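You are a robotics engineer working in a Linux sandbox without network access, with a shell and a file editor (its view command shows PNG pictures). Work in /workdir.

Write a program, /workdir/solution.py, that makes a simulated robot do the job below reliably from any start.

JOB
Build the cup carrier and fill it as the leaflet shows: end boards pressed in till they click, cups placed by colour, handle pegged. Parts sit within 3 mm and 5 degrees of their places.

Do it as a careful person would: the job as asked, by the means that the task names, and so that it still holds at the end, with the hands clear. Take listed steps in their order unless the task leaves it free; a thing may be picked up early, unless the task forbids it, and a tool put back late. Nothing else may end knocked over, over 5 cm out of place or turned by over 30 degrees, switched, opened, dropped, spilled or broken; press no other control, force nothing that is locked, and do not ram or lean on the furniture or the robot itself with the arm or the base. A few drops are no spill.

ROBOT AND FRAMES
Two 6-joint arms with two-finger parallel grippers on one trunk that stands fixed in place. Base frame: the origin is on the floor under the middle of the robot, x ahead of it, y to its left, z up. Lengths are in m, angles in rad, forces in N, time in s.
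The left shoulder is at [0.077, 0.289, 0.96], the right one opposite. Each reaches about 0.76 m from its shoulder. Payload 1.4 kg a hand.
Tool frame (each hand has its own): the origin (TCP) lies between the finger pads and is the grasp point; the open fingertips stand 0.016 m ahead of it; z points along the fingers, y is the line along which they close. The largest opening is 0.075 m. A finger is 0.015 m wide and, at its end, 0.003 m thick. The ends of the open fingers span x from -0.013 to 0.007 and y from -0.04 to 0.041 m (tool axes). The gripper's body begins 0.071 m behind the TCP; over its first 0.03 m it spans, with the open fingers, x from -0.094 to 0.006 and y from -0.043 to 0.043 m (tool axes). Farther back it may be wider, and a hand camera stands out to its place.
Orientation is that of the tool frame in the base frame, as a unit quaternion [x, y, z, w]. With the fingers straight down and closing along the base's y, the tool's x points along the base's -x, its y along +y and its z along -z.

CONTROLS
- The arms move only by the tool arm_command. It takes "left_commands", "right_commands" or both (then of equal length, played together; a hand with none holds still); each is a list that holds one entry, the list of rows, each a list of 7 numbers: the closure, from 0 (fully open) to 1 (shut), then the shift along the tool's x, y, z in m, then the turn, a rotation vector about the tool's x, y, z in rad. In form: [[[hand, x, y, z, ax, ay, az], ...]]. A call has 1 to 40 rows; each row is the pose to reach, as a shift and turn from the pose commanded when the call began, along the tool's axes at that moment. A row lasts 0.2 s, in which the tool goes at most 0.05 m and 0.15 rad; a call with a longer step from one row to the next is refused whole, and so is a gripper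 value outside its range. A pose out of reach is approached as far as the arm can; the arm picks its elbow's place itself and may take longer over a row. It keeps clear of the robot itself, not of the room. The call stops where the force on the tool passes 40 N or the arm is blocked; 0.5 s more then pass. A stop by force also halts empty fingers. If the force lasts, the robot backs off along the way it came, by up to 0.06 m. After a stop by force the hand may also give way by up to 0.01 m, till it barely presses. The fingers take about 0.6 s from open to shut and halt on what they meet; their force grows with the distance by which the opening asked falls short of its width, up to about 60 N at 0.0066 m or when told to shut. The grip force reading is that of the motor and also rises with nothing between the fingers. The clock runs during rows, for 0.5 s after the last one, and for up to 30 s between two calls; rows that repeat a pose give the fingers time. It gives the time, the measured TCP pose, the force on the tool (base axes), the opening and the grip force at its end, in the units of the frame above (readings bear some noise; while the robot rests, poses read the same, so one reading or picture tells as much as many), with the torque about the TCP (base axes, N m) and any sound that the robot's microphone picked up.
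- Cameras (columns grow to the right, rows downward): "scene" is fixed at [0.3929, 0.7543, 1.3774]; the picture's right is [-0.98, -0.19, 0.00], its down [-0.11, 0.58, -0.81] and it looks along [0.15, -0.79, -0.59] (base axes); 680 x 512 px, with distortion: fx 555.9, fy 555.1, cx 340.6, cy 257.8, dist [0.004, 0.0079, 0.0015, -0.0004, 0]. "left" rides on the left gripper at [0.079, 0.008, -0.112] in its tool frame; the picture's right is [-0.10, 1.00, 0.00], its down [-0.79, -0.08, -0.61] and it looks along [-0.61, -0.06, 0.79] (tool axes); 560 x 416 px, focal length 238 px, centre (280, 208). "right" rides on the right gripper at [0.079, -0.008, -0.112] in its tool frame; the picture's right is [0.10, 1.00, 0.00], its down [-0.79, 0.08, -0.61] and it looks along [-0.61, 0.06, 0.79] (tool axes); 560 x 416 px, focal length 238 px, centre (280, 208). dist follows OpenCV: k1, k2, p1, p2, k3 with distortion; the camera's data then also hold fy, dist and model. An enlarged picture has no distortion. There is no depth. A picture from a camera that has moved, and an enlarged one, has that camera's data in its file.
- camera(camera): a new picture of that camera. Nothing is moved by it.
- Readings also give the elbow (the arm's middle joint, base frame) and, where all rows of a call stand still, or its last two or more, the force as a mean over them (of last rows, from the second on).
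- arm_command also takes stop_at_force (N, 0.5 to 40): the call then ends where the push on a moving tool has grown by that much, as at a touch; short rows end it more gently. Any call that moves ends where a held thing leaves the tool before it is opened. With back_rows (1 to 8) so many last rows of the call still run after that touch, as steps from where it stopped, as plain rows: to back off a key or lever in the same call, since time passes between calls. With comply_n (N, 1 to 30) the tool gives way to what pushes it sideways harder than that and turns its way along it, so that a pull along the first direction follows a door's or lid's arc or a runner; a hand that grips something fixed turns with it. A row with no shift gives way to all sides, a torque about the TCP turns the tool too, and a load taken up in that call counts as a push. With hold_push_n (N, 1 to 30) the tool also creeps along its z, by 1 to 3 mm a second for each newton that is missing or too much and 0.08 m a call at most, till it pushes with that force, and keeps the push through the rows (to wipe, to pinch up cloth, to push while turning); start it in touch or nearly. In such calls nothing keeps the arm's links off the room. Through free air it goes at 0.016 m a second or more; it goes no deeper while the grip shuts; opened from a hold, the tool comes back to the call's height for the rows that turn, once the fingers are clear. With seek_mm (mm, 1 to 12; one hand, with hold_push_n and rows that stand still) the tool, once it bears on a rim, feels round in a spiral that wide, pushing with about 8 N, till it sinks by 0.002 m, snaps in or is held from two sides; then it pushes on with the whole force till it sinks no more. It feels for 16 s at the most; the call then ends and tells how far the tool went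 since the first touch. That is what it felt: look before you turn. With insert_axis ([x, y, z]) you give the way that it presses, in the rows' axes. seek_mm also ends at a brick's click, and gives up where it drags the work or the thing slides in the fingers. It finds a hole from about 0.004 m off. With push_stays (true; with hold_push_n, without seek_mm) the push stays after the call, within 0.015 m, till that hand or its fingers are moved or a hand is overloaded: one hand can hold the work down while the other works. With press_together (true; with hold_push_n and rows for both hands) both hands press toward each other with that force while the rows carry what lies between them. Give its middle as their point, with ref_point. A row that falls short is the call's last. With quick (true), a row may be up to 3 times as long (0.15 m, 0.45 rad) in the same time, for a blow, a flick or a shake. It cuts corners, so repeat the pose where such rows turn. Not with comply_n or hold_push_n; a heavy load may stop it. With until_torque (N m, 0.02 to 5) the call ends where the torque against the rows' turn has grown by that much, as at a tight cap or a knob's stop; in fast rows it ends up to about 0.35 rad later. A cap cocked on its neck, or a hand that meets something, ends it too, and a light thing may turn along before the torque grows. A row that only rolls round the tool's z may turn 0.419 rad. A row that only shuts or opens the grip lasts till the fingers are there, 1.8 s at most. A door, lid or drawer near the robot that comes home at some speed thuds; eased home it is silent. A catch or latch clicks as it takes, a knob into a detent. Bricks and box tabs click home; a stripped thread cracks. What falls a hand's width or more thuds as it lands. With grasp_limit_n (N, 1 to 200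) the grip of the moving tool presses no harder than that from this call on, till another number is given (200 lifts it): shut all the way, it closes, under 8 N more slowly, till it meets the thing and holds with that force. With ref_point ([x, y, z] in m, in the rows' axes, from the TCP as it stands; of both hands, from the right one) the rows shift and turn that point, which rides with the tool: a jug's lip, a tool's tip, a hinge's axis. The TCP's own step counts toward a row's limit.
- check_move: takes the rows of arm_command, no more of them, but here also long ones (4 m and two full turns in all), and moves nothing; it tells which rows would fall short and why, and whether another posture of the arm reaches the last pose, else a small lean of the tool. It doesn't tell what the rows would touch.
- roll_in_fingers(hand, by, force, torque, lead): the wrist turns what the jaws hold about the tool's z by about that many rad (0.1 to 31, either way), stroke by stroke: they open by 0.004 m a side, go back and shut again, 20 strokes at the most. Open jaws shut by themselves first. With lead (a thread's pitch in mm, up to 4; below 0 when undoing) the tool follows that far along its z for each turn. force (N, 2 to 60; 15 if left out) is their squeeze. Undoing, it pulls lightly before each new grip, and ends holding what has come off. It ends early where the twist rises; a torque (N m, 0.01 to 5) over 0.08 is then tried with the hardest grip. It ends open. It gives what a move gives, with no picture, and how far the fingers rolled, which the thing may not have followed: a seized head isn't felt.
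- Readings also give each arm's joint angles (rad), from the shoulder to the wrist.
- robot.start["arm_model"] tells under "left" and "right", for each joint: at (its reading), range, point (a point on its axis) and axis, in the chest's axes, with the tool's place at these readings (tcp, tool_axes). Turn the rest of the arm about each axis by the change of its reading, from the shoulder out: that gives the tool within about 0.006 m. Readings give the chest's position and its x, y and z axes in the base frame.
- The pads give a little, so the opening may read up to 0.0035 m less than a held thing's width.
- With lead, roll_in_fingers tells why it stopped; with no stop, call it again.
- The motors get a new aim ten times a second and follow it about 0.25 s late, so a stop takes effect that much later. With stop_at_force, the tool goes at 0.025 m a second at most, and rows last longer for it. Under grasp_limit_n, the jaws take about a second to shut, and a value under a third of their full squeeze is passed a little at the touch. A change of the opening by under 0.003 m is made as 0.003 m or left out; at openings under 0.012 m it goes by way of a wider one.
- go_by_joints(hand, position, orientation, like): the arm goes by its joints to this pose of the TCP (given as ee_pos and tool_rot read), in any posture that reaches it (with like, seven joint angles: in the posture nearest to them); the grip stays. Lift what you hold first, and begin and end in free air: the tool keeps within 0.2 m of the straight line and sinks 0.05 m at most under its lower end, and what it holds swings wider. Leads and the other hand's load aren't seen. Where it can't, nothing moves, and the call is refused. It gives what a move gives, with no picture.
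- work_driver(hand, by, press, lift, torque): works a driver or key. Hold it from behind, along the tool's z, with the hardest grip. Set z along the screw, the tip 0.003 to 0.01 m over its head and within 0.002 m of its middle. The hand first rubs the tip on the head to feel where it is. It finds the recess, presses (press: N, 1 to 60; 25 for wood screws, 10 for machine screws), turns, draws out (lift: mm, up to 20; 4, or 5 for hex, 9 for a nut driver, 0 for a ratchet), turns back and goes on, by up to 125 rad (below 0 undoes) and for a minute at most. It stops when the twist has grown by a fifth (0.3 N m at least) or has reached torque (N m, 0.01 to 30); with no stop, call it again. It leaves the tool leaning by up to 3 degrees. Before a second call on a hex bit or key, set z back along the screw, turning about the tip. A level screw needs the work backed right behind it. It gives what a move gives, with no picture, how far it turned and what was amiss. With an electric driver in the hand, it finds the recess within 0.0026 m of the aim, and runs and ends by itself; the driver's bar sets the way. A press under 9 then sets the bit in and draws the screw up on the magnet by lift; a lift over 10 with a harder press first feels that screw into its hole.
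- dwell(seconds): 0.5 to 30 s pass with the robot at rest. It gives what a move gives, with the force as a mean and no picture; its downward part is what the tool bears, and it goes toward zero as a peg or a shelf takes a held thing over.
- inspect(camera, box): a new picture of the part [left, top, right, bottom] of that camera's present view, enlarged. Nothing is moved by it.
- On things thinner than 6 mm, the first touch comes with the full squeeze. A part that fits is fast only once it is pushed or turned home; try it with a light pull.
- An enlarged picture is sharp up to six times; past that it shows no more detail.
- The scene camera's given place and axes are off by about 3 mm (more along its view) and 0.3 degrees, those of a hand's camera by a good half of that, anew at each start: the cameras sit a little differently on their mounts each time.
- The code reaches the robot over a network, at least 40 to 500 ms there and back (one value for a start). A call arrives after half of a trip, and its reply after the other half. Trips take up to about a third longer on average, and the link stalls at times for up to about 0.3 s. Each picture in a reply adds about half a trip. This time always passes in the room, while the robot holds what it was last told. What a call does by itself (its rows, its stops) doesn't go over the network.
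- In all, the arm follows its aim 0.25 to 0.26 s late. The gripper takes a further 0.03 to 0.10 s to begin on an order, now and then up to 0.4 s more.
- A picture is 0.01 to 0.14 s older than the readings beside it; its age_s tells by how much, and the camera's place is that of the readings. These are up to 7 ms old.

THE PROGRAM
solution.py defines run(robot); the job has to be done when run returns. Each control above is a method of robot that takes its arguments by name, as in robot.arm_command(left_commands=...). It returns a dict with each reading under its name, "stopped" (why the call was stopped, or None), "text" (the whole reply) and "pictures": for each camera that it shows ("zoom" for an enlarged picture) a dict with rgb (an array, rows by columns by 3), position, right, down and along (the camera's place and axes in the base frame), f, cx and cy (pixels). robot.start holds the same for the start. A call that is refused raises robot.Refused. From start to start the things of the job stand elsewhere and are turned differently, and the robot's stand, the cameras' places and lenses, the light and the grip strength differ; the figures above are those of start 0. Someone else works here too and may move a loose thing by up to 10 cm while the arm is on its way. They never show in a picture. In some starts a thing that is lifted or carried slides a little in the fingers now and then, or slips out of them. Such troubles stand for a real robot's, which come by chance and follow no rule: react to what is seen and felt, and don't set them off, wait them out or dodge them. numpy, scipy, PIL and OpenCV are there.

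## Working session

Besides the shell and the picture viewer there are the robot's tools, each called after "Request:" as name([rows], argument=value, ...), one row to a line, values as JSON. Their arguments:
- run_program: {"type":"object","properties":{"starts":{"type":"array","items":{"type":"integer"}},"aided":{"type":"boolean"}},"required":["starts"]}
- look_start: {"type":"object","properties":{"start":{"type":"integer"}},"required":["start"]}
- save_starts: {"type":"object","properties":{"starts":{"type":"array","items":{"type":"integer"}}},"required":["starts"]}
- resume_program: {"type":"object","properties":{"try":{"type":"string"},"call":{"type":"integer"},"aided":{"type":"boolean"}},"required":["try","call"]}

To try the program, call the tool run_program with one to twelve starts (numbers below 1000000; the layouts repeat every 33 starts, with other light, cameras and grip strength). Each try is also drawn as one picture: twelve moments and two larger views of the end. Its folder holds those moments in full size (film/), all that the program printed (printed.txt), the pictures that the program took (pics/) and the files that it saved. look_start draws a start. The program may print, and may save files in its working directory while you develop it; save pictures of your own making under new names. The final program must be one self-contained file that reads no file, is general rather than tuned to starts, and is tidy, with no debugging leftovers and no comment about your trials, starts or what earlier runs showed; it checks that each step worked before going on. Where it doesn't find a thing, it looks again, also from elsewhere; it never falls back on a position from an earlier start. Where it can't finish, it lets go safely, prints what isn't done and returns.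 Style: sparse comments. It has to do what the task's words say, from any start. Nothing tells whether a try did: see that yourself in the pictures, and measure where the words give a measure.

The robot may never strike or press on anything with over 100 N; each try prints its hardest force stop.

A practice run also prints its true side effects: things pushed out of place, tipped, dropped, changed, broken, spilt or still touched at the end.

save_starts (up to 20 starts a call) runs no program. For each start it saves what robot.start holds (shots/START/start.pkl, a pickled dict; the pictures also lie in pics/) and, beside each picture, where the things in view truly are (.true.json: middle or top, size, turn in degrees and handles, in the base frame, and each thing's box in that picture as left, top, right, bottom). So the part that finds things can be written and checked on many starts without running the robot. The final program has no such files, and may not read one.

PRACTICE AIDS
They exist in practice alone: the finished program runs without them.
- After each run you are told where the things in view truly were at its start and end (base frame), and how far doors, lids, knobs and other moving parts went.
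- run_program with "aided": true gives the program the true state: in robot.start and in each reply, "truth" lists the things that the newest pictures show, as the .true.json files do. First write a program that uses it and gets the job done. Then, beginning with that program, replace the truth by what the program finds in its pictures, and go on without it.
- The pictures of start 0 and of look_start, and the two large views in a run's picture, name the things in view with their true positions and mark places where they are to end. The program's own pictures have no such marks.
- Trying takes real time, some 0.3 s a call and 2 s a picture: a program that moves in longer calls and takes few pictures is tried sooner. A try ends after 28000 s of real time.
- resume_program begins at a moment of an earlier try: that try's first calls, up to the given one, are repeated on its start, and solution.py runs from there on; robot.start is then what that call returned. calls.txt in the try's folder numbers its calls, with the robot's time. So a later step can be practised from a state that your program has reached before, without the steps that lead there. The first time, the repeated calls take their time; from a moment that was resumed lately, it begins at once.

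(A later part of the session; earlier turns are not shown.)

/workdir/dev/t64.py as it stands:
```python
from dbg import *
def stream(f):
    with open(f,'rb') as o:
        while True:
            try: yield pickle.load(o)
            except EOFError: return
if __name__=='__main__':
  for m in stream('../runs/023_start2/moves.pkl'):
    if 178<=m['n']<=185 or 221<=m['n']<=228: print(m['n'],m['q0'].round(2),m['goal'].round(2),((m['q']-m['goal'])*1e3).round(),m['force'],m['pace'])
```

Request:
run_program(starts=[122,123,124,125,126,127,128,130,131,132,133,134], aided=true)

```text
start 122: the program ran to its end; ended at 1496 s after 869 calls; force stops 0; side effects: none; picture: runs/043_start122/film.png
truly, at the start (base frame, m): carrier base middle [0.476, 0.038, 0.737], turned -2.0 degrees; long slat middle [0.459, 0.317, 0.761], turned 5.0 degrees; long slat middle [0.462, 0.281, 0.761], turned 5.0 degrees; long slat middle [0.465, 0.245, 0.761], turned 5.0 degrees; cross slat middle [0.453, 0.389, 0.757], turned -85.0 degrees; cross slat middle [0.456, 0.353, 0.757], turned -85.0 degrees; tall tea cup middle [0.343, -0.149, 0.766], turned 138.0 degrees; tall tea cup middle [0.458, -0.24, 0.766], turned 8.0 degrees; tall tea cup middle [0.35, -0.23, 0.766], turned 92.0 degrees; tall tea cup middle [0.543, -0.182, 0.766], turned -129.0 degrees; tall tea cup middle [0.449, -0.147, 0.766], turned 91.0 degrees; tall tea cup middle [0.607, -0.309, 0.766], turned 172.0 degrees; handle bar middle [0.624, -0.057, 0.738], turned 88.0 degrees; handle peg middle [0.328, -0.433, 0.737], turned 101.0 degrees; handle peg middle [0.579, -0.422, 0.737], turned 81.0 degrees; end board middle [0.447, 0.461, 0.805], turned -85.0 degrees
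truly, at the end (base frame, m): carrier base middle [0.383, 0.02, 0.737], turned -92.0 degrees; long slat middle [0.445, 0.018, 0.761], turned -92.0 degrees; long slat middle [0.321, 0.022, 0.761], turned -92.0 degrees; long slat middle [0.383, 0.02, 0.761], turned -92.0 degrees; cross slat middle [0.381, -0.011, 0.765], turned -92.0 degrees; cross slat middle [0.383, 0.051, 0.765], turned -92.0 degrees; tall tea cup middle [0.354, 0.083, 0.78], turned 135.0 degrees; tall tea cup middle [0.412, -0.043, 0.78], turned 81.0 degrees; tall tea cup middle [0.415, 0.019, 0.78], turned 120.0 degrees; tall tea cup middle [0.353, 0.022, 0.78], turned -70.0 degrees; tall tea cup middle [0.349, -0.04, 0.78], turned 166.0 degrees; tall tea cup middle [0.416, 0.082, 0.78], turned -65.0 degrees; handle bar middle [0.383, 0.019, 0.857], turned 88.0 degrees; handle peg middle [0.379, -0.088, 0.866], turned -171.0 degrees; handle peg middle [0.386, 0.125, 0.866], turned -17.0 degrees; end board middle [0.38, -0.073, 0.806], turned -92.0 degrees
the left arm was stopped: joint 4 at its end (1 is at the shoulder)
the carrier is built, filled and pegged

start 123: the program ran to its end; ended at 1582 s after 929 calls; force stops 0; side effects: none; picture: runs/043_start123/film.png
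truly, at the start (base frame, m): carrier base middle [0.547, 0.041, 0.737], turned 105.0 degrees; long slat middle [0.446, 0.297, 0.761], turned 17.0 degrees; long slat middle [0.457, 0.262, 0.761], turned 17.0 degrees; long slat middle [0.467, 0.228, 0.761], turned 17.0 degrees; cross slat middle [0.425, 0.366, 0.757], turned -73.0 degrees; cross slat middle [0.436, 0.331, 0.757], turned -73.0 degrees; tall tea cup middle [0.348, -0.139, 0.766], turned 178.0 degrees; tall tea cup middle [0.463, -0.325, 0.766], turned 41.0 degrees; tall tea cup middle [0.366, -0.334, 0.766], turned -26.0 degrees; tall tea cup middle [0.557, -0.181, 0.766], turned -84.0 degrees; tall tea cup middle [0.424, -0.229, 0.766], turned -82.0 degrees; tall tea cup middle [0.636, -0.175, 0.766], turned 11.0 degrees; handle bar middle [0.692, -0.188, 0.738], turned -88.0 degrees; handle peg middle [0.383, -0.482, 0.737], turned 141.0 degrees; handle peg middle [0.586, -0.404, 0.761], turned -126.0 degrees; end board middle [0.404, 0.435, 0.805], turned -73.0 degrees
truly, at the end (base frame, m): carrier base middle [0.416, 0.018, 0.737], turned 76.0 degrees; long slat middle [0.356, 0.032, 0.761], turned -104.0 degrees; long slat middle [0.416, 0.018, 0.761], turned -104.0 degrees; long slat middle [0.476, 0.003, 0.761], turned -104.0 degrees; cross slat middle [0.408, -0.012, 0.765], turned -104.0 degrees; cross slat middle [0.423, 0.048, 0.765], turned -104.0 degrees; tall tea cup middle [0.431, -0.049, 0.78], turned -62.0 degrees; tall tea cup middle [0.401, 0.086, 0.78], turned 87.0 degrees; tall tea cup middle [0.386, 0.026, 0.78], turned 35.0 degrees; tall tea cup middle [0.445, 0.009, 0.78], turned -69.0 degrees; tall tea cup middle [0.37, -0.034, 0.78], turned -22.0 degrees; tall tea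 cup middle [0.461, 0.07, 0.78], turned 101.0 degrees; handle bar middle [0.416, 0.019, 0.857], turned -104.0 degrees; handle peg middle [0.443, 0.122, 0.866], turned 166.0 degrees; handle peg middle [0.39, -0.085, 0.866], turned -35.0 degrees; end board middle [0.438, 0.108, 0.806], turned -104.0 degrees
the white cup slipped out of the right hand
the carrier is built, filled and pegged

start 124: the program ran to its end; ended at 1596 s after 923 calls; force stops 0; side effects: none; picture: runs/043_start124/film.png
truly, at the start (base frame, m): carrier base middle [0.48, 0.007, 0.737], turned 3.0 degrees; long slat middle [0.46, 0.287, 0.761], turned -21.0 degrees; long slat middle [0.447, 0.254, 0.761], turned -21.0 degrees; long slat middle [0.434, 0.22, 0.761], turned -21.0 degrees; cross slat middle [0.485, 0.355, 0.757], turned -111.0 degrees; cross slat middle [0.473, 0.321, 0.757], turned -111.0 degrees; tall tea cup middle [0.308, -0.144, 0.766], turned -65.0 degrees; tall tea cup middle [0.449, -0.279, 0.766], turned -175.0 degrees; tall tea cup middle [0.358, -0.271, 0.766], turned 109.0 degrees; tall tea cup middle [0.57, -0.152, 0.766], turned 0.0 degrees; tall tea cup middle [0.411, -0.144, 0.766], turned -34.0 degrees; tall tea cup middle [0.541, -0.218, 0.766], turned 6.0 degrees; handle bar middle [0.634, -0.19, 0.738], turned 88.0 degrees; handle peg middle [0.392, -0.469, 0.737], turned 65.0 degrees; handle peg middle [0.568, -0.38, 0.737], turned 177.0 degrees; end board middle [0.511, 0.422, 0.805], turned -111.0 degrees
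truly, at the end (base frame, m): carrier base middle [0.389, 0.053, 0.737], turned -87.0 degrees; long slat middle [0.388, 0.053, 0.761], turned -87.0 degrees; long slat middle [0.326, 0.05, 0.761], turned -87.0 degrees; long slat middle [0.45, 0.057, 0.761], turned -87.0 degrees; cross slat middle [0.39, 0.023, 0.765], turned -87.0 degrees; cross slat middle [0.386, 0.084, 0.765], turned -87.0 degrees; tall tea cup middle [0.353, 0.113, 0.78], turned -106.0 degrees; tall tea cup middle [0.422, -0.005, 0.78], turned -127.0 degrees; tall tea cup middle [0.358, 0.052, 0.78], turned 173.0 degrees; tall tea cup middle [0.42, 0.056, 0.78], turned 35.0 degrees; tall tea cup middle [0.36, -0.01, 0.78], turned 42.0 degrees; tall tea cup middle [0.416, 0.116, 0.78], turned 84.0 degrees; handle bar middle [0.389, 0.054, 0.857], turned 93.0 degrees; handle peg middle [0.395, -0.052, 0.866], turned -172.0 degrees; handle peg middle [0.382, 0.161, 0.866], turned 16.0 degrees; end board middle [0.383, 0.146, 0.806], turned 93.0 degrees
the cross slat slipped out of the left hand
the end board slid in the fingers
the left arm was stopped: joint 4 at its end (1 is at the shoulder)
the green cup is not where it was
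the carrier is built, filled and pegged

start 125: the program ran to its end; ended at 1634 s after 895 calls; force stops 0; side effects: none; picture: runs/043_start125/film.png
truly, at the start (base frame, m): carrier base middle [0.469, -0.042, 0.737], turned 152.0 degrees; long slat middle [0.553, 0.232, 0.761], turned 16.0 degrees; long slat middle [0.563, 0.197, 0.761], turned 16.0 degrees; long slat middle [0.572, 0.163, 0.761], turned 16.0 degrees; cross slat middle [0.533, 0.301, 0.757], turned -74.0 degrees; cross slat middle [0.543, 0.266, 0.757], turned -74.0 degrees; tall tea cup middle [0.395, -0.247, 0.766], turned -171.0 degrees; tall tea cup middle [0.489, -0.292, 0.766], turned -3.0 degrees; tall tea cup middle [0.371, -0.326, 0.766], turned 6.0 degrees; tall tea cup middle [0.582, -0.219, 0.766], turned 44.0 degrees; tall tea cup middle [0.477, -0.216, 0.766], turned -149.0 degrees; tall tea cup middle [0.572, -0.38, 0.766], turned -140.0 degrees; handle bar middle [0.653, -0.338, 0.738], turned 88.0 degrees; handle peg middle [0.469, -0.424, 0.737], turned 108.0 degrees; handle peg middle [0.573, -0.312, 0.737], turned -85.0 degrees; end board middle [0.513, 0.37, 0.805], turned -74.0 degrees
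truly, at the end (base frame, m): carrier base middle [0.416, 0.001, 0.737], turned 78.0 degrees; long slat middle [0.477, -0.012, 0.761], turned -102.0 degrees; long slat middle [0.355, 0.013, 0.761], turned -102.0 degrees; long slat middle [0.416, 0.001, 0.761], turned -102.0 degrees; cross slat middle [0.409, -0.03, 0.765], turned -102.0 degrees; cross slat middle [0.422, 0.031, 0.765], turned -102.0 degrees; tall tea cup middle [0.434, -0.065, 0.78], turned -154.0 degrees; tall tea cup middle [0.399, 0.068, 0.78], turned 46.0 degrees; tall tea cup middle [0.386, 0.008, 0.78], turned 84.0 degrees; tall tea cup middle [0.446, -0.006, 0.78], turned 77.0 degrees; tall tea cup middle [0.373, -0.053, 0.78], turned -131.0 degrees; tall tea cup middle [0.46, 0.055, 0.78], turned -20.0 degrees; handle bar middle [0.416, 0.001, 0.857], turned -102.0 degrees; handle peg middle [0.438, 0.105, 0.866], turned -103.0 degrees; handle peg middle [0.394, -0.103, 0.866], turned 161.0 degrees; end board middle [0.435, 0.092, 0.806], turned -102.0 degrees
the carrier is built, filled and pegged

start 126: the program ran to its end; ended at 1388 s after 851 calls; force stops 0; side effects: none; picture: runs/043_start126/film.png
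truly, at the start (base frame, m): carrier base middle [0.542, 0.004, 0.737], turned 13.0 degrees; long slat middle [0.542, 0.259, 0.761], turned 30.0 degrees; long slat middle [0.56, 0.228, 0.761], turned 30.0 degrees; long slat middle [0.578, 0.197, 0.761], turned 30.0 degrees; cross slat middle [0.506, 0.321, 0.757], turned -60.0 degrees; cross slat middle [0.524, 0.29, 0.757], turned -60.0 degrees; tall tea cup middle [0.38, -0.149, 0.766], turned -3.0 degrees; tall tea cup middle [0.483, -0.349, 0.766], turned 21.0 degrees; tall tea cup middle [0.368, -0.396, 0.766], turned -178.0 degrees; tall tea cup middle [0.567, -0.161, 0.766], turned 30.0 degrees; tall tea cup middle [0.362, -0.237, 0.766], turned 36.0 degrees; tall tea cup middle [0.557, -0.308, 0.766], turned 93.0 degrees; handle bar middle [0.738, -0.389, 0.738], turned -151.0 degrees; handle peg middle [0.454, -0.435, 0.761], turned 0.0 degrees; handle peg middle [0.562, -0.481, 0.737], turned -165.0 degrees; end board middle [0.469, 0.383, 0.805], turned -60.0 degrees
truly, at the end (base frame, m): carrier base middle [0.45, 0.009, 0.737], turned -120.0 degrees; long slat middle [0.504, -0.022, 0.761], turned -120.0 degrees; long slat middle [0.396, 0.041, 0.761], turned -120.0 degrees; long slat middle [0.45, 0.009, 0.761], turned -120.0 degrees; cross slat middle [0.434, -0.017, 0.765], turned -120.0 degrees; cross slat middle [0.465, 0.036, 0.765], turned -120.0 degrees; tall tea cup middle [0.447, -0.061, 0.78], turned 102.0 degrees; tall tea cup middle [0.456, 0.078, 0.78], turned 50.0 degrees; tall tea cup middle [0.425, 0.025, 0.78], turned -119.0 degrees; tall tea cup middle [0.479, -0.007, 0.78], turned 29.0 degrees; tall tea cup middle [0.393, -0.027, 0.78], turned 96.0 degrees; tall tea cup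 middle [0.508, 0.047, 0.78], turned -180.0 degrees; handle bar middle [0.45, 0.01, 0.857], turned -120.0 degrees; handle peg middle [0.397, -0.082, 0.866], turned 75.0 degrees; handle peg middle [0.504, 0.103, 0.866], turned 149.0 degrees; end board middle [0.404, -0.071, 0.806], turned -120.0 degrees
the cross slat slid in the fingers
the carrier is built, filled and pegged

start 127: the program ran to its end; ended at 1934 s after 1107 calls; force stops 0; side effects: none; picture: runs/043_start127/film.png
truly, at the start (base frame, m): carrier base middle [0.396, 0.052, 0.737], turned -171.0 degrees; long slat middle [0.306, 0.287, 0.761], turned -18.0 degrees; long slat middle [0.295, 0.253, 0.761], turned -18.0 degrees; long slat middle [0.284, 0.219, 0.761], turned -18.0 degrees; cross slat middle [0.329, 0.356, 0.757], turned -108.0 degrees; cross slat middle [0.317, 0.322, 0.757], turned -108.0 degrees; tall tea cup middle [0.245, -0.209, 0.766], turned 155.0 degrees; tall tea cup middle [0.313, -0.296, 0.766], turned -16.0 degrees; tall tea cup middle [0.217, -0.331, 0.766], turned 60.0 degrees; tall tea cup middle [0.469, -0.235, 0.766], turned 28.0 degrees; tall tea cup middle [0.353, -0.221, 0.766], turned -18.0 degrees; tall tea cup middle [0.522, -0.332, 0.766], turned -60.0 degrees; handle bar middle [0.349, -0.104, 0.738], turned -169.0 degrees; handle peg middle [0.331, -0.471, 0.737], turned 72.0 degrees; handle peg middle [0.449, -0.332, 0.737], turned -27.0 degrees; end board middle [0.351, 0.424, 0.805], turned -108.0 degrees
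truly, at the end (base frame, m): carrier base middle [0.421, 0.075, 0.737], turned -82.0 degrees; long slat middle [0.482, 0.083, 0.761], turned 98.0 degrees; long slat middle [0.42, 0.075, 0.761], turned 98.0 degrees; long slat middle [0.359, 0.067, 0.761], turned 98.0 degrees; cross slat middle [0.424, 0.044, 0.765], turned -82.0 degrees; cross slat middle [0.416, 0.106, 0.765], turned -82.0 degrees; tall tea cup middle [0.381, 0.131, 0.78], turned -46.0 degrees; tall tea cup middle [0.459, 0.018, 0.78], turned 50.0 degrees; tall tea cup middle [0.391, 0.071, 0.78], turned 157.0 degrees; tall tea cup middle [0.451, 0.079, 0.78], turned 132.0 degrees; tall tea cup middle [0.397, 0.009, 0.78], turned 65.0 degrees; tall tea cup middle [0.444, 0.139, 0.78], turned 71.0 degrees; handle bar middle [0.421, 0.074, 0.857], turned 98.0 degrees; handle peg middle [0.436, -0.032, 0.866], turned -175.0 degrees; handle peg middle [0.405, 0.18, 0.866], turned -3.0 degrees; end board middle [0.433, -0.017, 0.806], turned 98.0 degrees
the white cup is not where it was
the carrier is built, filled and pegged

start 128: the program ran to its end; ended at 1809 s after 971 calls; force stops 0; side effects: none; picture: runs/043_start128/film.png
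truly, at the start (base frame, m): carrier base middle [0.536, 0.048, 0.737], turned 150.0 degrees; long slat middle [0.568, 0.296, 0.761], turned 7.0 degrees; long slat middle [0.573, 0.261, 0.761], turned 7.0 degrees; long slat middle [0.577, 0.225, 0.761], turned 7.0 degrees; cross slat middle [0.559, 0.368, 0.757], turned -83.0 degrees; cross slat middle [0.564, 0.332, 0.757], turned -83.0 degrees; tall tea cup middle [0.387, -0.143, 0.766], turned -128.0 degrees; tall tea cup middle [0.486, -0.29, 0.766], turned -4.0 degrees; tall tea cup middle [0.378, -0.347, 0.766], turned 105.0 degrees; tall tea cup middle [0.574, -0.187, 0.766], turned 157.0 degrees; tall tea cup middle [0.479, -0.215, 0.766], turned -147.0 degrees; tall tea cup middle [0.563, -0.327, 0.766], turned -95.0 degrees; handle bar middle [0.64, -0.266, 0.738], turned -88.0 degrees; handle peg middle [0.429, -0.432, 0.761], turned 14.0 degrees; handle peg middle [0.472, -0.357, 0.737], turned -79.0 degrees; end board middle [0.551, 0.439, 0.805], turned -83.0 degrees
truly, at the end (base frame, m): carrier base middle [0.42, 0.023, 0.737], turned 90.0 degrees; long slat middle [0.357, 0.023, 0.761], turned -90.0 degrees; long slat middle [0.482, 0.024, 0.761], turned -90.0 degrees; long slat middle [0.419, 0.023, 0.761], turned -90.0 degrees; cross slat middle [0.42, -0.008, 0.765], turned -90.0 degrees; cross slat middle [0.419, 0.054, 0.765], turned -89.0 degrees; tall tea cup middle [0.451, -0.038, 0.78], turned 7.0 degrees; tall tea cup middle [0.388, 0.085, 0.78], turned 56.0 degrees; tall tea cup middle [0.389, 0.023, 0.78], turned -164.0 degrees; tall tea cup middle [0.451, 0.024, 0.78], turned -178.0 degrees; tall tea cup middle [0.39, -0.038, 0.78], turned -148.0 degrees; tall tea cup middle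 [0.451, 0.085, 0.78], turned 28.0 degrees; handle bar middle [0.419, 0.023, 0.857], turned -89.0 degrees; handle peg middle [0.421, -0.084, 0.866], turned 120.0 degrees; handle peg middle [0.418, 0.13, 0.866], turned 21.0 degrees; end board middle [0.419, 0.116, 0.806], turned -89.0 degrees
the cross slat slipped out of the left hand
the carrier is built, filled and pegged

start 130: the program ran to its end; ended at 1459 s after 852 calls; force stops 0; side effects: none; picture: runs/043_start130/film.png
truly, at the start (base frame, m): carrier base middle [0.47, 0.044, 0.737], turned 13.0 degrees; long slat middle [0.526, 0.281, 0.761], turned -6.0 degrees; long slat middle [0.522, 0.246, 0.761], turned -6.0 degrees; long slat middle [0.518, 0.21, 0.761], turned -6.0 degrees; cross slat middle [0.535, 0.353, 0.757], turned -96.0 degrees; cross slat middle [0.531, 0.317, 0.757], turned -96.0 degrees; tall tea cup middle [0.347, -0.148, 0.766], turned 157.0 degrees; tall tea cup middle [0.362, -0.245, 0.766], turned 37.0 degrees; tall tea cup middle [0.333, -0.344, 0.766], turned 66.0 degrees; tall tea cup middle [0.572, -0.147, 0.766], turned 145.0 degrees; tall tea cup middle [0.454, -0.156, 0.766], turned -8.0 degrees; tall tea cup middle [0.505, -0.268, 0.766], turned -153.0 degrees; handle bar middle [0.595, -0.321, 0.738], turned -92.0 degrees; handle peg middle [0.377, -0.472, 0.737], turned 123.0 degrees; handle peg middle [0.452, -0.464, 0.737], turned -113.0 degrees; end board middle [0.543, 0.424, 0.805], turned -96.0 degrees
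truly, at the end (base frame, m): carrier base middle [0.39, 0.027, 0.737], turned -77.0 degrees; long slat middle [0.389, 0.027, 0.761], turned -77.0 degrees; long slat middle [0.329, 0.013, 0.761], turned -77.0 degrees; long slat middle [0.45, 0.041, 0.761], turned -77.0 degrees; cross slat middle [0.382, 0.057, 0.765], turned -77.0 degrees; cross slat middle [0.396, -0.003, 0.765], turned -77.0 degrees; tall tea cup middle [0.433, -0.025, 0.78], turned -84.0 degrees; tall tea cup middle [0.345, 0.082, 0.78], turned 79.0 degrees; tall tea cup middle [0.359, 0.021, 0.78], turned 169.0 degrees; tall tea cup middle [0.419, 0.034, 0.78], turned -172.0 degrees; tall tea cup middle [0.406, 0.094, 0.78], turned 92.0 degrees; tall tea cup middle [0.374, -0.04, 0.78], turned -51.0 degrees; handle bar middle [0.389, 0.028, 0.857], turned -77.0 degrees; handle peg middle [0.364, 0.132, 0.866], turned 169.0 degrees; handle peg middle [0.413, -0.076, 0.866], turned -160.0 degrees; end board middle [0.368, 0.117, 0.806], turned -77.0 degrees
the carrier is built, filled and pegged

start 131: the program ran to its end; ended at 1562 s after 896 calls; force stops 0; side effects: none; picture: runs/043_start131/film.png
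truly, at the start (base frame, m): carrier base middle [0.409, -0.034, 0.737], turned -74.0 degrees; long slat middle [0.514, 0.269, 0.761], turned 30.0 degrees; long slat middle [0.532, 0.238, 0.761], turned 30.0 degrees; long slat middle [0.55, 0.207, 0.761], turned 30.0 degrees; cross slat middle [0.478, 0.332, 0.757], turned -60.0 degrees; cross slat middle [0.496, 0.3, 0.757], turned -60.0 degrees; tall tea cup middle [0.338, -0.224, 0.766], turned -144.0 degrees; tall tea cup middle [0.438, -0.288, 0.766], turned -73.0 degrees; tall tea cup middle [0.335, -0.329, 0.766], turned 133.0 degrees; tall tea cup middle [0.519, -0.238, 0.766], turned 54.0 degrees; tall tea cup middle [0.422, -0.218, 0.766], turned 2.0 degrees; tall tea cup middle [0.539, -0.332, 0.766], turned -46.0 degrees; handle bar middle [0.596, -0.134, 0.738], turned 95.0 degrees; handle peg middle [0.394, -0.42, 0.761], turned 127.0 degrees; handle peg middle [0.472, -0.345, 0.737], turned -81.0 degrees; end board middle [0.442, 0.394, 0.805], turned -60.0 degrees
truly, at the end (base frame, m): carrier base middle [0.409, -0.032, 0.737], turned -74.0 degrees; long slat middle [0.35, -0.049, 0.761], turned -74.0 degrees; long slat middle [0.469, -0.016, 0.761], turned -74.0 degrees; long slat middle [0.409, -0.033, 0.761], turned -74.0 degrees; cross slat middle [0.417, -0.062, 0.765], turned -74.0 degrees; cross slat middle [0.401, -0.002, 0.765], turned -74.0 degrees; tall tea cup middle [0.455, -0.083, 0.78], turned -39.0 degrees; tall tea cup middle [0.362, 0.019, 0.78], turned -86.0 degrees; tall tea cup middle [0.38, -0.04, 0.78], turned -137.0 degrees; tall tea cup middle [0.439, -0.023, 0.78], turned 99.0 degrees; tall tea cup middle [0.395, -0.1, 0.78], turned 125.0 degrees; tall tea cup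 middle [0.423, 0.036, 0.78], turned 76.0 degrees; handle bar middle [0.409, -0.032, 0.857], turned 105.0 degrees; handle peg middle [0.437, -0.134, 0.866], turned -127.0 degrees; handle peg middle [0.38, 0.071, 0.866], turned 169.0 degrees; end board middle [0.384, 0.057, 0.806], turned -74.0 degrees
the carrier is built, filled and pegged

start 132: the program ran to its end; ended at 2163 s after 1230 calls; force stops 0; side effects: none; picture: runs/043_start132/film.png
truly, at the start (base frame, m): carrier base middle [0.545, 0.001, 0.737], turned 2.0 degrees; long slat middle [0.549, 0.226, 0.761], turned 28.0 degrees; long slat middle [0.565, 0.194, 0.761], turned 28.0 degrees; long slat middle [0.582, 0.162, 0.761], turned 28.0 degrees; cross slat middle [0.515, 0.29, 0.757], turned -62.0 degrees; cross slat middle [0.532, 0.258, 0.757], turned -62.0 degrees; tall tea cup middle [0.396, -0.245, 0.766], turned -97.0 degrees; tall tea cup middle [0.543, -0.332, 0.766], turned 21.0 degrees; tall tea cup middle [0.428, -0.321, 0.766], turned 84.0 degrees; tall tea cup middle [0.518, -0.185, 0.766], turned -84.0 degrees; tall tea cup middle [0.609, -0.191, 0.766], turned -4.0 degrees; tall tea cup middle [0.589, -0.418, 0.766], turned -80.0 degrees; handle bar middle [0.653, -0.356, 0.738], turned -84.0 degrees; handle peg middle [0.379, -0.417, 0.737], turned 164.0 degrees; handle peg middle [0.496, -0.498, 0.737], turned -126.0 degrees; end board middle [0.482, 0.354, 0.805], turned -62.0 degrees
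truly, at the end (base frame, m): carrier base middle [0.417, -0.001, 0.737], turned -86.0 degrees; long slat middle [0.479, 0.003, 0.761], turned -87.0 degrees; long slat middle [0.355, -0.005, 0.761], turned -87.0 degrees; long slat middle [0.417, -0.001, 0.761], turned -86.0 degrees; cross slat middle [0.419, -0.032, 0.765], turned -86.0 degrees; cross slat middle [0.415, 0.03, 0.765], turned -86.0 degrees; tall tea cup middle [0.381, 0.06, 0.78], turned -36.0 degrees; tall tea cup middle [0.452, -0.06, 0.78], turned 99.0 degrees; tall tea cup middle [0.448, 0.001, 0.78], turned 132.0 degrees; tall tea cup middle [0.386, -0.003, 0.78], turned -22.0 degrees; tall tea cup middle [0.389, -0.064, 0.78], turned -56.0 degrees; tall tea cup middle [0.445, 0.062, 0.78], turned 38.0 degrees; handle bar middle [0.417, 0.0, 0.857], turned 93.0 degrees; handle peg middle [0.423, -0.107, 0.866], turned -178.0 degrees; handle peg middle [0.411, 0.106, 0.866], turned -70.0 degrees; end board middle [0.411, 0.092, 0.806], turned -86.0 degrees
the blue cup is not where it was
the carrier is built, filled and pegged

start 133: the program ran to its end; ended at 1890 s after 1088 calls; force stops 0; side effects: none; picture: runs/043_start133/film.png
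truly, at the start (base frame, m): carrier base middle [0.449, -0.005, 0.737], turned 9.0 degrees; long slat middle [0.536, 0.221, 0.761], turned -21.0 degrees; long slat middle [0.523, 0.188, 0.761], turned -21.0 degrees; long slat middle [0.51, 0.154, 0.761], turned -21.0 degrees; cross slat middle [0.562, 0.289, 0.757], turned -111.0 degrees; cross slat middle [0.549, 0.255, 0.757], turned -111.0 degrees; tall tea cup middle [0.388, -0.175, 0.766], turned 101.0 degrees; tall tea cup middle [0.407, -0.3, 0.766], turned -160.0 degrees; tall tea cup middle [0.363, -0.426, 0.766], turned 133.0 degrees; tall tea cup middle [0.469, -0.153, 0.766], turned -124.0 degrees; tall tea cup middle [0.581, -0.162, 0.766], turned -103.0 degrees; tall tea cup middle [0.524, -0.273, 0.766], turned -42.0 degrees; handle bar middle [0.631, -0.345, 0.738], turned -85.0 degrees; handle peg middle [0.405, -0.5, 0.737], turned 46.0 degrees; handle peg middle [0.457, -0.372, 0.737], turned 55.0 degrees; end board middle [0.588, 0.356, 0.805], turned -111.0 degrees
truly, at the end (base frame, m): carrier base middle [0.463, -0.009, 0.737], turned 53.0 degrees; long slat middle [0.512, -0.047, 0.761], turned 53.0 degrees; long slat middle [0.463, -0.009, 0.761], turned 53.0 degrees; long slat middle [0.414, 0.028, 0.761], turned 53.0 degrees; cross slat middle [0.481, 0.016, 0.765], turned -128.0 degrees; cross slat middle [0.444, -0.034, 0.765], turned -127.0 degrees; tall tea cup middle [0.476, 0.06, 0.78], turned 119.0 degrees; tall tea cup middle [0.451, -0.077, 0.78], turned -109.0 degrees; tall tea cup middle [0.486, -0.029, 0.78], turned -146.0 degrees; tall tea cup middle [0.437, 0.011, 0.78], turned -28.0 degrees; tall tea cup middle [0.527, 0.021, 0.78], turned -38.0 degrees; tall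 tea cup middle [0.401, -0.041, 0.78], turned 35.0 degrees; handle bar middle [0.464, -0.008, 0.857], turned 53.0 degrees; handle peg middle [0.399, -0.093, 0.866], turned 146.0 degrees; handle peg middle [0.529, 0.078, 0.866], turned 143.0 degrees; end board middle [0.519, 0.065, 0.806], turned -127.0 degrees
the handle bar was missed
the handle bar was missed
the handle bar was missed
the handle bar had to be put aside
the carrier is built, filled and pegged

start 134: the program ran to its end; ended at 1714 s after 977 calls; force stops 0; side effects: none; picture: runs/043_start134/film.png
truly, at the start (base frame, m): carrier base middle [0.465, 0.016, 0.737], turned -1.0 degrees; long slat middle [0.45, 0.268, 0.761], turned -32.0 degrees; long slat middle [0.431, 0.238, 0.761], turned -32.0 degrees; long slat middle [0.412, 0.208, 0.761], turned -32.0 degrees; cross slat middle [0.489, 0.329, 0.757], turned -122.0 degrees; cross slat middle [0.47, 0.299, 0.757], turned -122.0 degrees; tall tea cup middle [0.376, -0.133, 0.766], turned 67.0 degrees; tall tea cup middle [0.44, -0.297, 0.766], turned -127.0 degrees; tall tea cup middle [0.304, -0.221, 0.766], turned -29.0 degrees; tall tea cup middle [0.615, -0.135, 0.766], turned 18.0 degrees; tall tea cup middle [0.485, -0.156, 0.766], turned -154.0 degrees; tall tea cup middle [0.524, -0.274, 0.766], turned -10.0 degrees; handle bar middle [0.711, -0.251, 0.738], turned -178.0 degrees; handle peg middle [0.391, -0.443, 0.737], turned -105.0 degrees; handle peg middle [0.543, -0.381, 0.737], turned 47.0 degrees; end board middle [0.528, 0.39, 0.805], turned -122.0 degrees
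truly, at the end (base frame, m): carrier base middle [0.531, 0.104, 0.737], turned 44.0 degrees; long slat middle [0.574, 0.059, 0.761], turned 44.0 degrees; long slat middle [0.531, 0.103, 0.761], turned 44.0 degrees; long slat middle [0.488, 0.148, 0.761], turned 44.0 degrees; cross slat middle [0.554, 0.125, 0.765], turned 44.0 degrees; cross slat middle [0.509, 0.082, 0.765], turned 44.0 degrees; tall tea cup middle [0.554, 0.167, 0.78], turned 112.0 degrees; tall tea cup middle [0.508, 0.039, 0.78], turned -97.0 degrees; tall tea cup middle [0.552, 0.081, 0.78], turned 0.0 degrees; tall tea cup middle [0.51, 0.126, 0.78], turned 93.0 degrees; tall tea cup middle [0.465, 0.084, 0.78], turned -99.0 degrees; tall tea cup middle [0.597, 0.125, 0.78], turned 65.0 degrees; handle bar middle [0.531, 0.104, 0.857], turned -136.0 degrees; handle peg middle [0.454, 0.029, 0.866], turned 149.0 degrees; handle peg middle [0.608, 0.179, 0.866], turned 9.0 degrees; end board middle [0.464, 0.039, 0.806], turned -136.0 degrees
the carrier is built, filled and pegged
```

```bash
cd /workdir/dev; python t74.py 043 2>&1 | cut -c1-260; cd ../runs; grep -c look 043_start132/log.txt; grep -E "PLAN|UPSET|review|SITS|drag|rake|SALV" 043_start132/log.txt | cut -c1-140
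```

```text
043_start122 g0.3/0.9 g0.2/0.5 w1.3/1.4 w1.6/1.3 b1.3/1.0 b1.1/1.4 bar1.0/1.4 peg1.1/1.4t1 peg1.9/1.6t1
043_start123 g0.8/1.3 g0.7/1.5 w0.8/1.3 w1.7/1.2 b1.4/0.8 b0.7/0.7 bar1.2/1.0 peg1.7/0.9 peg1.2/1.4
043_start124 g0.9/0.8 g2.0/1.6 w0.8/1.3 w1.2/1.3 b0.9/0.9 b1.0/0.6 bar1.0/1.0 peg1.7/1.4 peg0.9/1.2
043_start125 g1.4/0.9 g0.8/1.1 w1.0/1.2 w0.5/0.3 b0.6/0.8 b1.1/0.9 bar0.3/0.2 peg0.6/0.2 peg1.0/0.5
043_start126 g1.7/0.8 g1.9/0.9 w1.9/1.3 w2.4/1.8 b2.1/1.3 b0.5/0.1 bar0.7/1.0 peg1.5/1.4t1 peg1.2/1.0t2
043_start127 g1.4/0.8 g0.5/0.7 w1.3/1.0 w0.2/0.5 b1.1/1.4 b1.9/1.3 bar1.2/0.6 peg1.6/0.5t1 peg1.6/1.4t1
043_start128 g0.7/0.7 g0.2/0.5 w0.4/0.3 w0.8/0.8 b1.5/1.3 b0.9/0.8 bar0.6/0.3 peg0.7/0.3 peg0.9/0.6
043_start130 g1.5/1.1 g1.8/1.9 w1.2/1.2 w0.6/0.5 b0.7/0.8 b0.8/0.7 bar1.1/1.5 peg1.4/1.7 peg1.5/1.4t1
043_start131 g1.0/1.3 g0.6/0.2 w1.0/1.0 w1.0/0.7 b1.0/1.3 b0.7/0.8 bar0.3/0.5 peg1.7/0.9t1 peg0.4/1.1t2
043_start132 g1.5/1.8 g0.8/1.8 w0.1/0.2 w0.1/0.8 b1.4/2.0 b1.4/0.5 bar1.0/0.8 peg1.2/1.0 peg1.0/0.6
043_start133 g1.1/0.9 g0.9/1.1 w1.9/0.3 w1.8/0.0 b2.1/1.5 b1.2/1.4 bar1.6/1.0 peg1.6/1.0t1 peg2.4/1.3
043_start134 g1.9/1.6 g0.8/0.6 w0.7/0.7 w0.4/0.4 b1.1/1.0 b0.8/0.5 bar0.5/0.2 peg0.3/0.8t4 peg1.2/0.7t1
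205
32 29s rake 33.3 (array([ 665.4, -355.9,  738. ,   -0. ,   -0. ,   95.8]), array([ 652.7, -358.9,  738. ,    0. ,   -0. ,  -69.2]), 'right',
40 77s rake inf None
40 77s PLAN long slat left True 4.3 [ -4.8   0.   45.3   0.  160.    0. ] 0.013342072590184925 0.02000612648153927 [0.4711 1.1504 0.8519 0.8
75 151s SITS long slat 0.00044103031808762294
75 151s rake inf None
75 151s drag 21.2 12.1 (array([556.9,   0.2, 730. ,  -0. ,   0. ,   2.5]), array([420. ,   0. , 730. ,   0. ,   0. , -87.5]), 'long slat', '
86 199s dragged [ 2.6  4.9  0.3 -0.9  0.2 -0.8] [-0.8  1.  -0.1]
87 200s dragged [ 1.   4.2  0.5 -1.   0.  -0.1] [4.7 0.3 2.1]
92 206s rake inf None
92 206s PLAN long slat left True 4.3 [ -4.8   0.   45.3   0.  160.    0. ] 0.013183257581798394 0.02000612648153931 [ 0.7558  0.6855  1.7237
125 272s SITS long slat 0.0009193502398909453
125 272s rake inf None
125 272s drag 4.0 4.0 None
125 272s PLAN long slat left True 5.0 [ -7.8   0.   45.    0.  148.    0. ] 0.013936661528000266 0.02004861696775905 [ 0.5919  0.7589  1.644
165 348s SITS long slat 0.0008541770902787262
165 348s rake inf None
165 348s drag 9.2 9.2 None
165 348s PLAN cross slat left True 5.2 [-35.5   0.   43.5   0.  175.    0. ] 0.012994539704530255 0.012852706349616412 [0.6544 0.8408 1.4113
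205 424s SITS cross slat 0.000610526986469
205 424s rake inf None
205 424s drag 10.0 10.0 None
205 424s PLAN cross slat left False 7.6 [-65.8   0.   37.9   0.  135.    0. ] 0.01044640463598732 0.029518362971498117 [ 0.3248  0.3537  2.7
226 469s rake inf None
226 469s PLAN cross slat left True 3.3 [-31.7   0.   38.2   0.  162.    0. ] 0.03 0.011755763354558283 [0.7969 0.889  1.3573 0.7318 1.8108 0
259 533s SITS cross slat 0.001053977014355907
259 533s rake inf None
259 533s PLAN end board left True 3.5 [ -2.8   0.  112.7   0.  172.    0. ] 0.006657715193565359 0.03 [0.502  0.6693 1.4526 0.9473 1.6447 0.
301 612s SITS end board 0.0011950151979076334
301 612s rake inf None
301 612s PLAN end board left True 3.8 [  -0.    -2.9  120.1 -110.4  110.4   29.6] 0.03 0.03 [ 0.7603  0.9154  1.0275  0.8533  1.221  -0.6622
346 717s SITS end board 0.001305148788664328
346 717s rake inf None
346 717s drag 48.4 48.4 None
346 717s PLAN green cup right True 3.3 [ -3.2   0.   66.    0.  168.    0. ] 0.028302777083117184 0.0067005925907004495 [ 0.5504  0.8589  1.
397 834s SITS green cup 0.001014244062178816
397 834s rake 20.3 (array([ 646. , -341.7,  738. ,   -0. ,   -0. ,  102.6]), array([ 616.2, -361.6,  738. ,    0. ,   -0. ,  -35.4]), 'right
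408 870s PLAN green cup right True 4.5 [ -4.8   0.   72.    0.  136.    0. ] 0.021400885553641762 0.01399353464036357 [ 0.7136  0.5949  1.86
454 956s SITS green cup 0.0015747896031695421
454 956s PLAN blue cup right True 6.2 [ -4.    0.   73.3   0.  157.    0. ] 0.03 0.005370323125896758 [0.6738 0.6245 1.6475 0.8224 1.9699 1.
457 970s UPSET the blue cup is not where it was
458 970s PLAN blue cup right True 6.4 [ -4.5   0.   72.9   0.  146.    0. ] 0.03 0.005965561373523583 [0.7529 0.6242 1.6837 0.7955 2.1612 1.
491 1035s SITS blue cup 0.0008422969054147888
491 1035s PLAN white cup right True 2.3 [ -3.2   0.   73.    0.  168.    0. ] 0.03 0.013751719380482278 [ 0.7339  0.7605  1.411   0.8269  1.
529 1120s SITS white cup 0.0012206222995033696
529 1120s PLAN blue cup right True 6.8 [ -4.8   0.   72.    0.  136.    0. ] 0.03 0.006286546857925837 [ 0.5822  1.0049  1.0548  0.8762  0.8
591 1220s SITS blue cup 0.0031943740481350457
622 1256s SITS blue cup 0.00044001815867163364
622 1256s PLAN white cup right True 3.4 [ -3.2   0.   73.    0.  168.    0. ] 0.03 0.007945911774145845 [ 0.64    0.9689  1.0356  0.9534  1.
657 1319s SITS white cup 0.0004322553100969439
660 1324s review [('long slat', 0.1), ('long slat', 0.4), ('long slat', 0.2), ('cross slat', 0.2), ('cross slat', 0.4), ('end board', 0.9), 
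660 1324s PLAN handle bar right True 8.3 [-116.4    0.    11.3    0.   145.     0. ] 0.022499995994638144 0.0051909165992151144 [ 0.3187  0.
707 1406s SITS handle bar 0.0016339447160063753
707 1406s PLAN peg right True 6.1 [-10.    0.   24.7   0.  122.    0. ] 0.02059914647829575 0.009034446851407266 [ 0.1666  0.4639  1.7981  0
744 1466s SITS peg 0.013246293825269751
773 1520s SITS peg 0.00045473040795339424
773 1520s PLAN peg right False 12.3 [-11.    0.   15.5   0.   75.    0. ] 0.020641600467756427 0.020641600465981735 [-0.3477  0.5545  2.1266
792 1560s PLAN peg right True 7.6 [-10.    0.   24.7   0.  122.    0. ] 0.020599146629616927 0.004853339021058995 [ 0.6958  0.5472  1.7773 -
828 1628s SITS peg 0.017697033993203177
864 1692s SITS peg 0.0004146660235946403
868 1698s review [('long slat', 0.3), ('long slat', 0.3), ('long slat', 0.2), ('cross slat', 0.1), ('cross slat', 0.4), ('end board', 0.7), 
904 1758s SITS white cup 0.004177926486629751
925 1785s SITS white cup 0.0014385452836775817
929 1792s review [('long slat', 0.3), ('long slat', 0.5), ('long slat', 0.1), ('cross slat', 0.1), ('cross slat', 0.2), ('end board', 0.7), 
982 1855s SITS white cup 0.003002073922937388
1017 1894s SITS white cup 0.002382835100890908
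1031 1911s SITS white cup 0.002429498394867654
1077 1963s SITS white cup 0.003037131765667283
1081 1969s review [('long slat', 0.5), ('long slat', 0.4), ('long slat', 0.3), ('cross slat', 0.2), ('cross slat', 0.3), ('end board', 0.6),
1133 2040s SITS white cup 0.0038085976181612283
1180 2095s SITS white cup 0.005187777748589941
1225 2146s SITS white cup 0.00029757704524765316
1228 2150s review [('long slat', 0.4), ('long slat', 0.4), ('long slat', 0.2), ('cross slat', 0.2), ('cross slat', 0.4), ('end board', 0.5),
```

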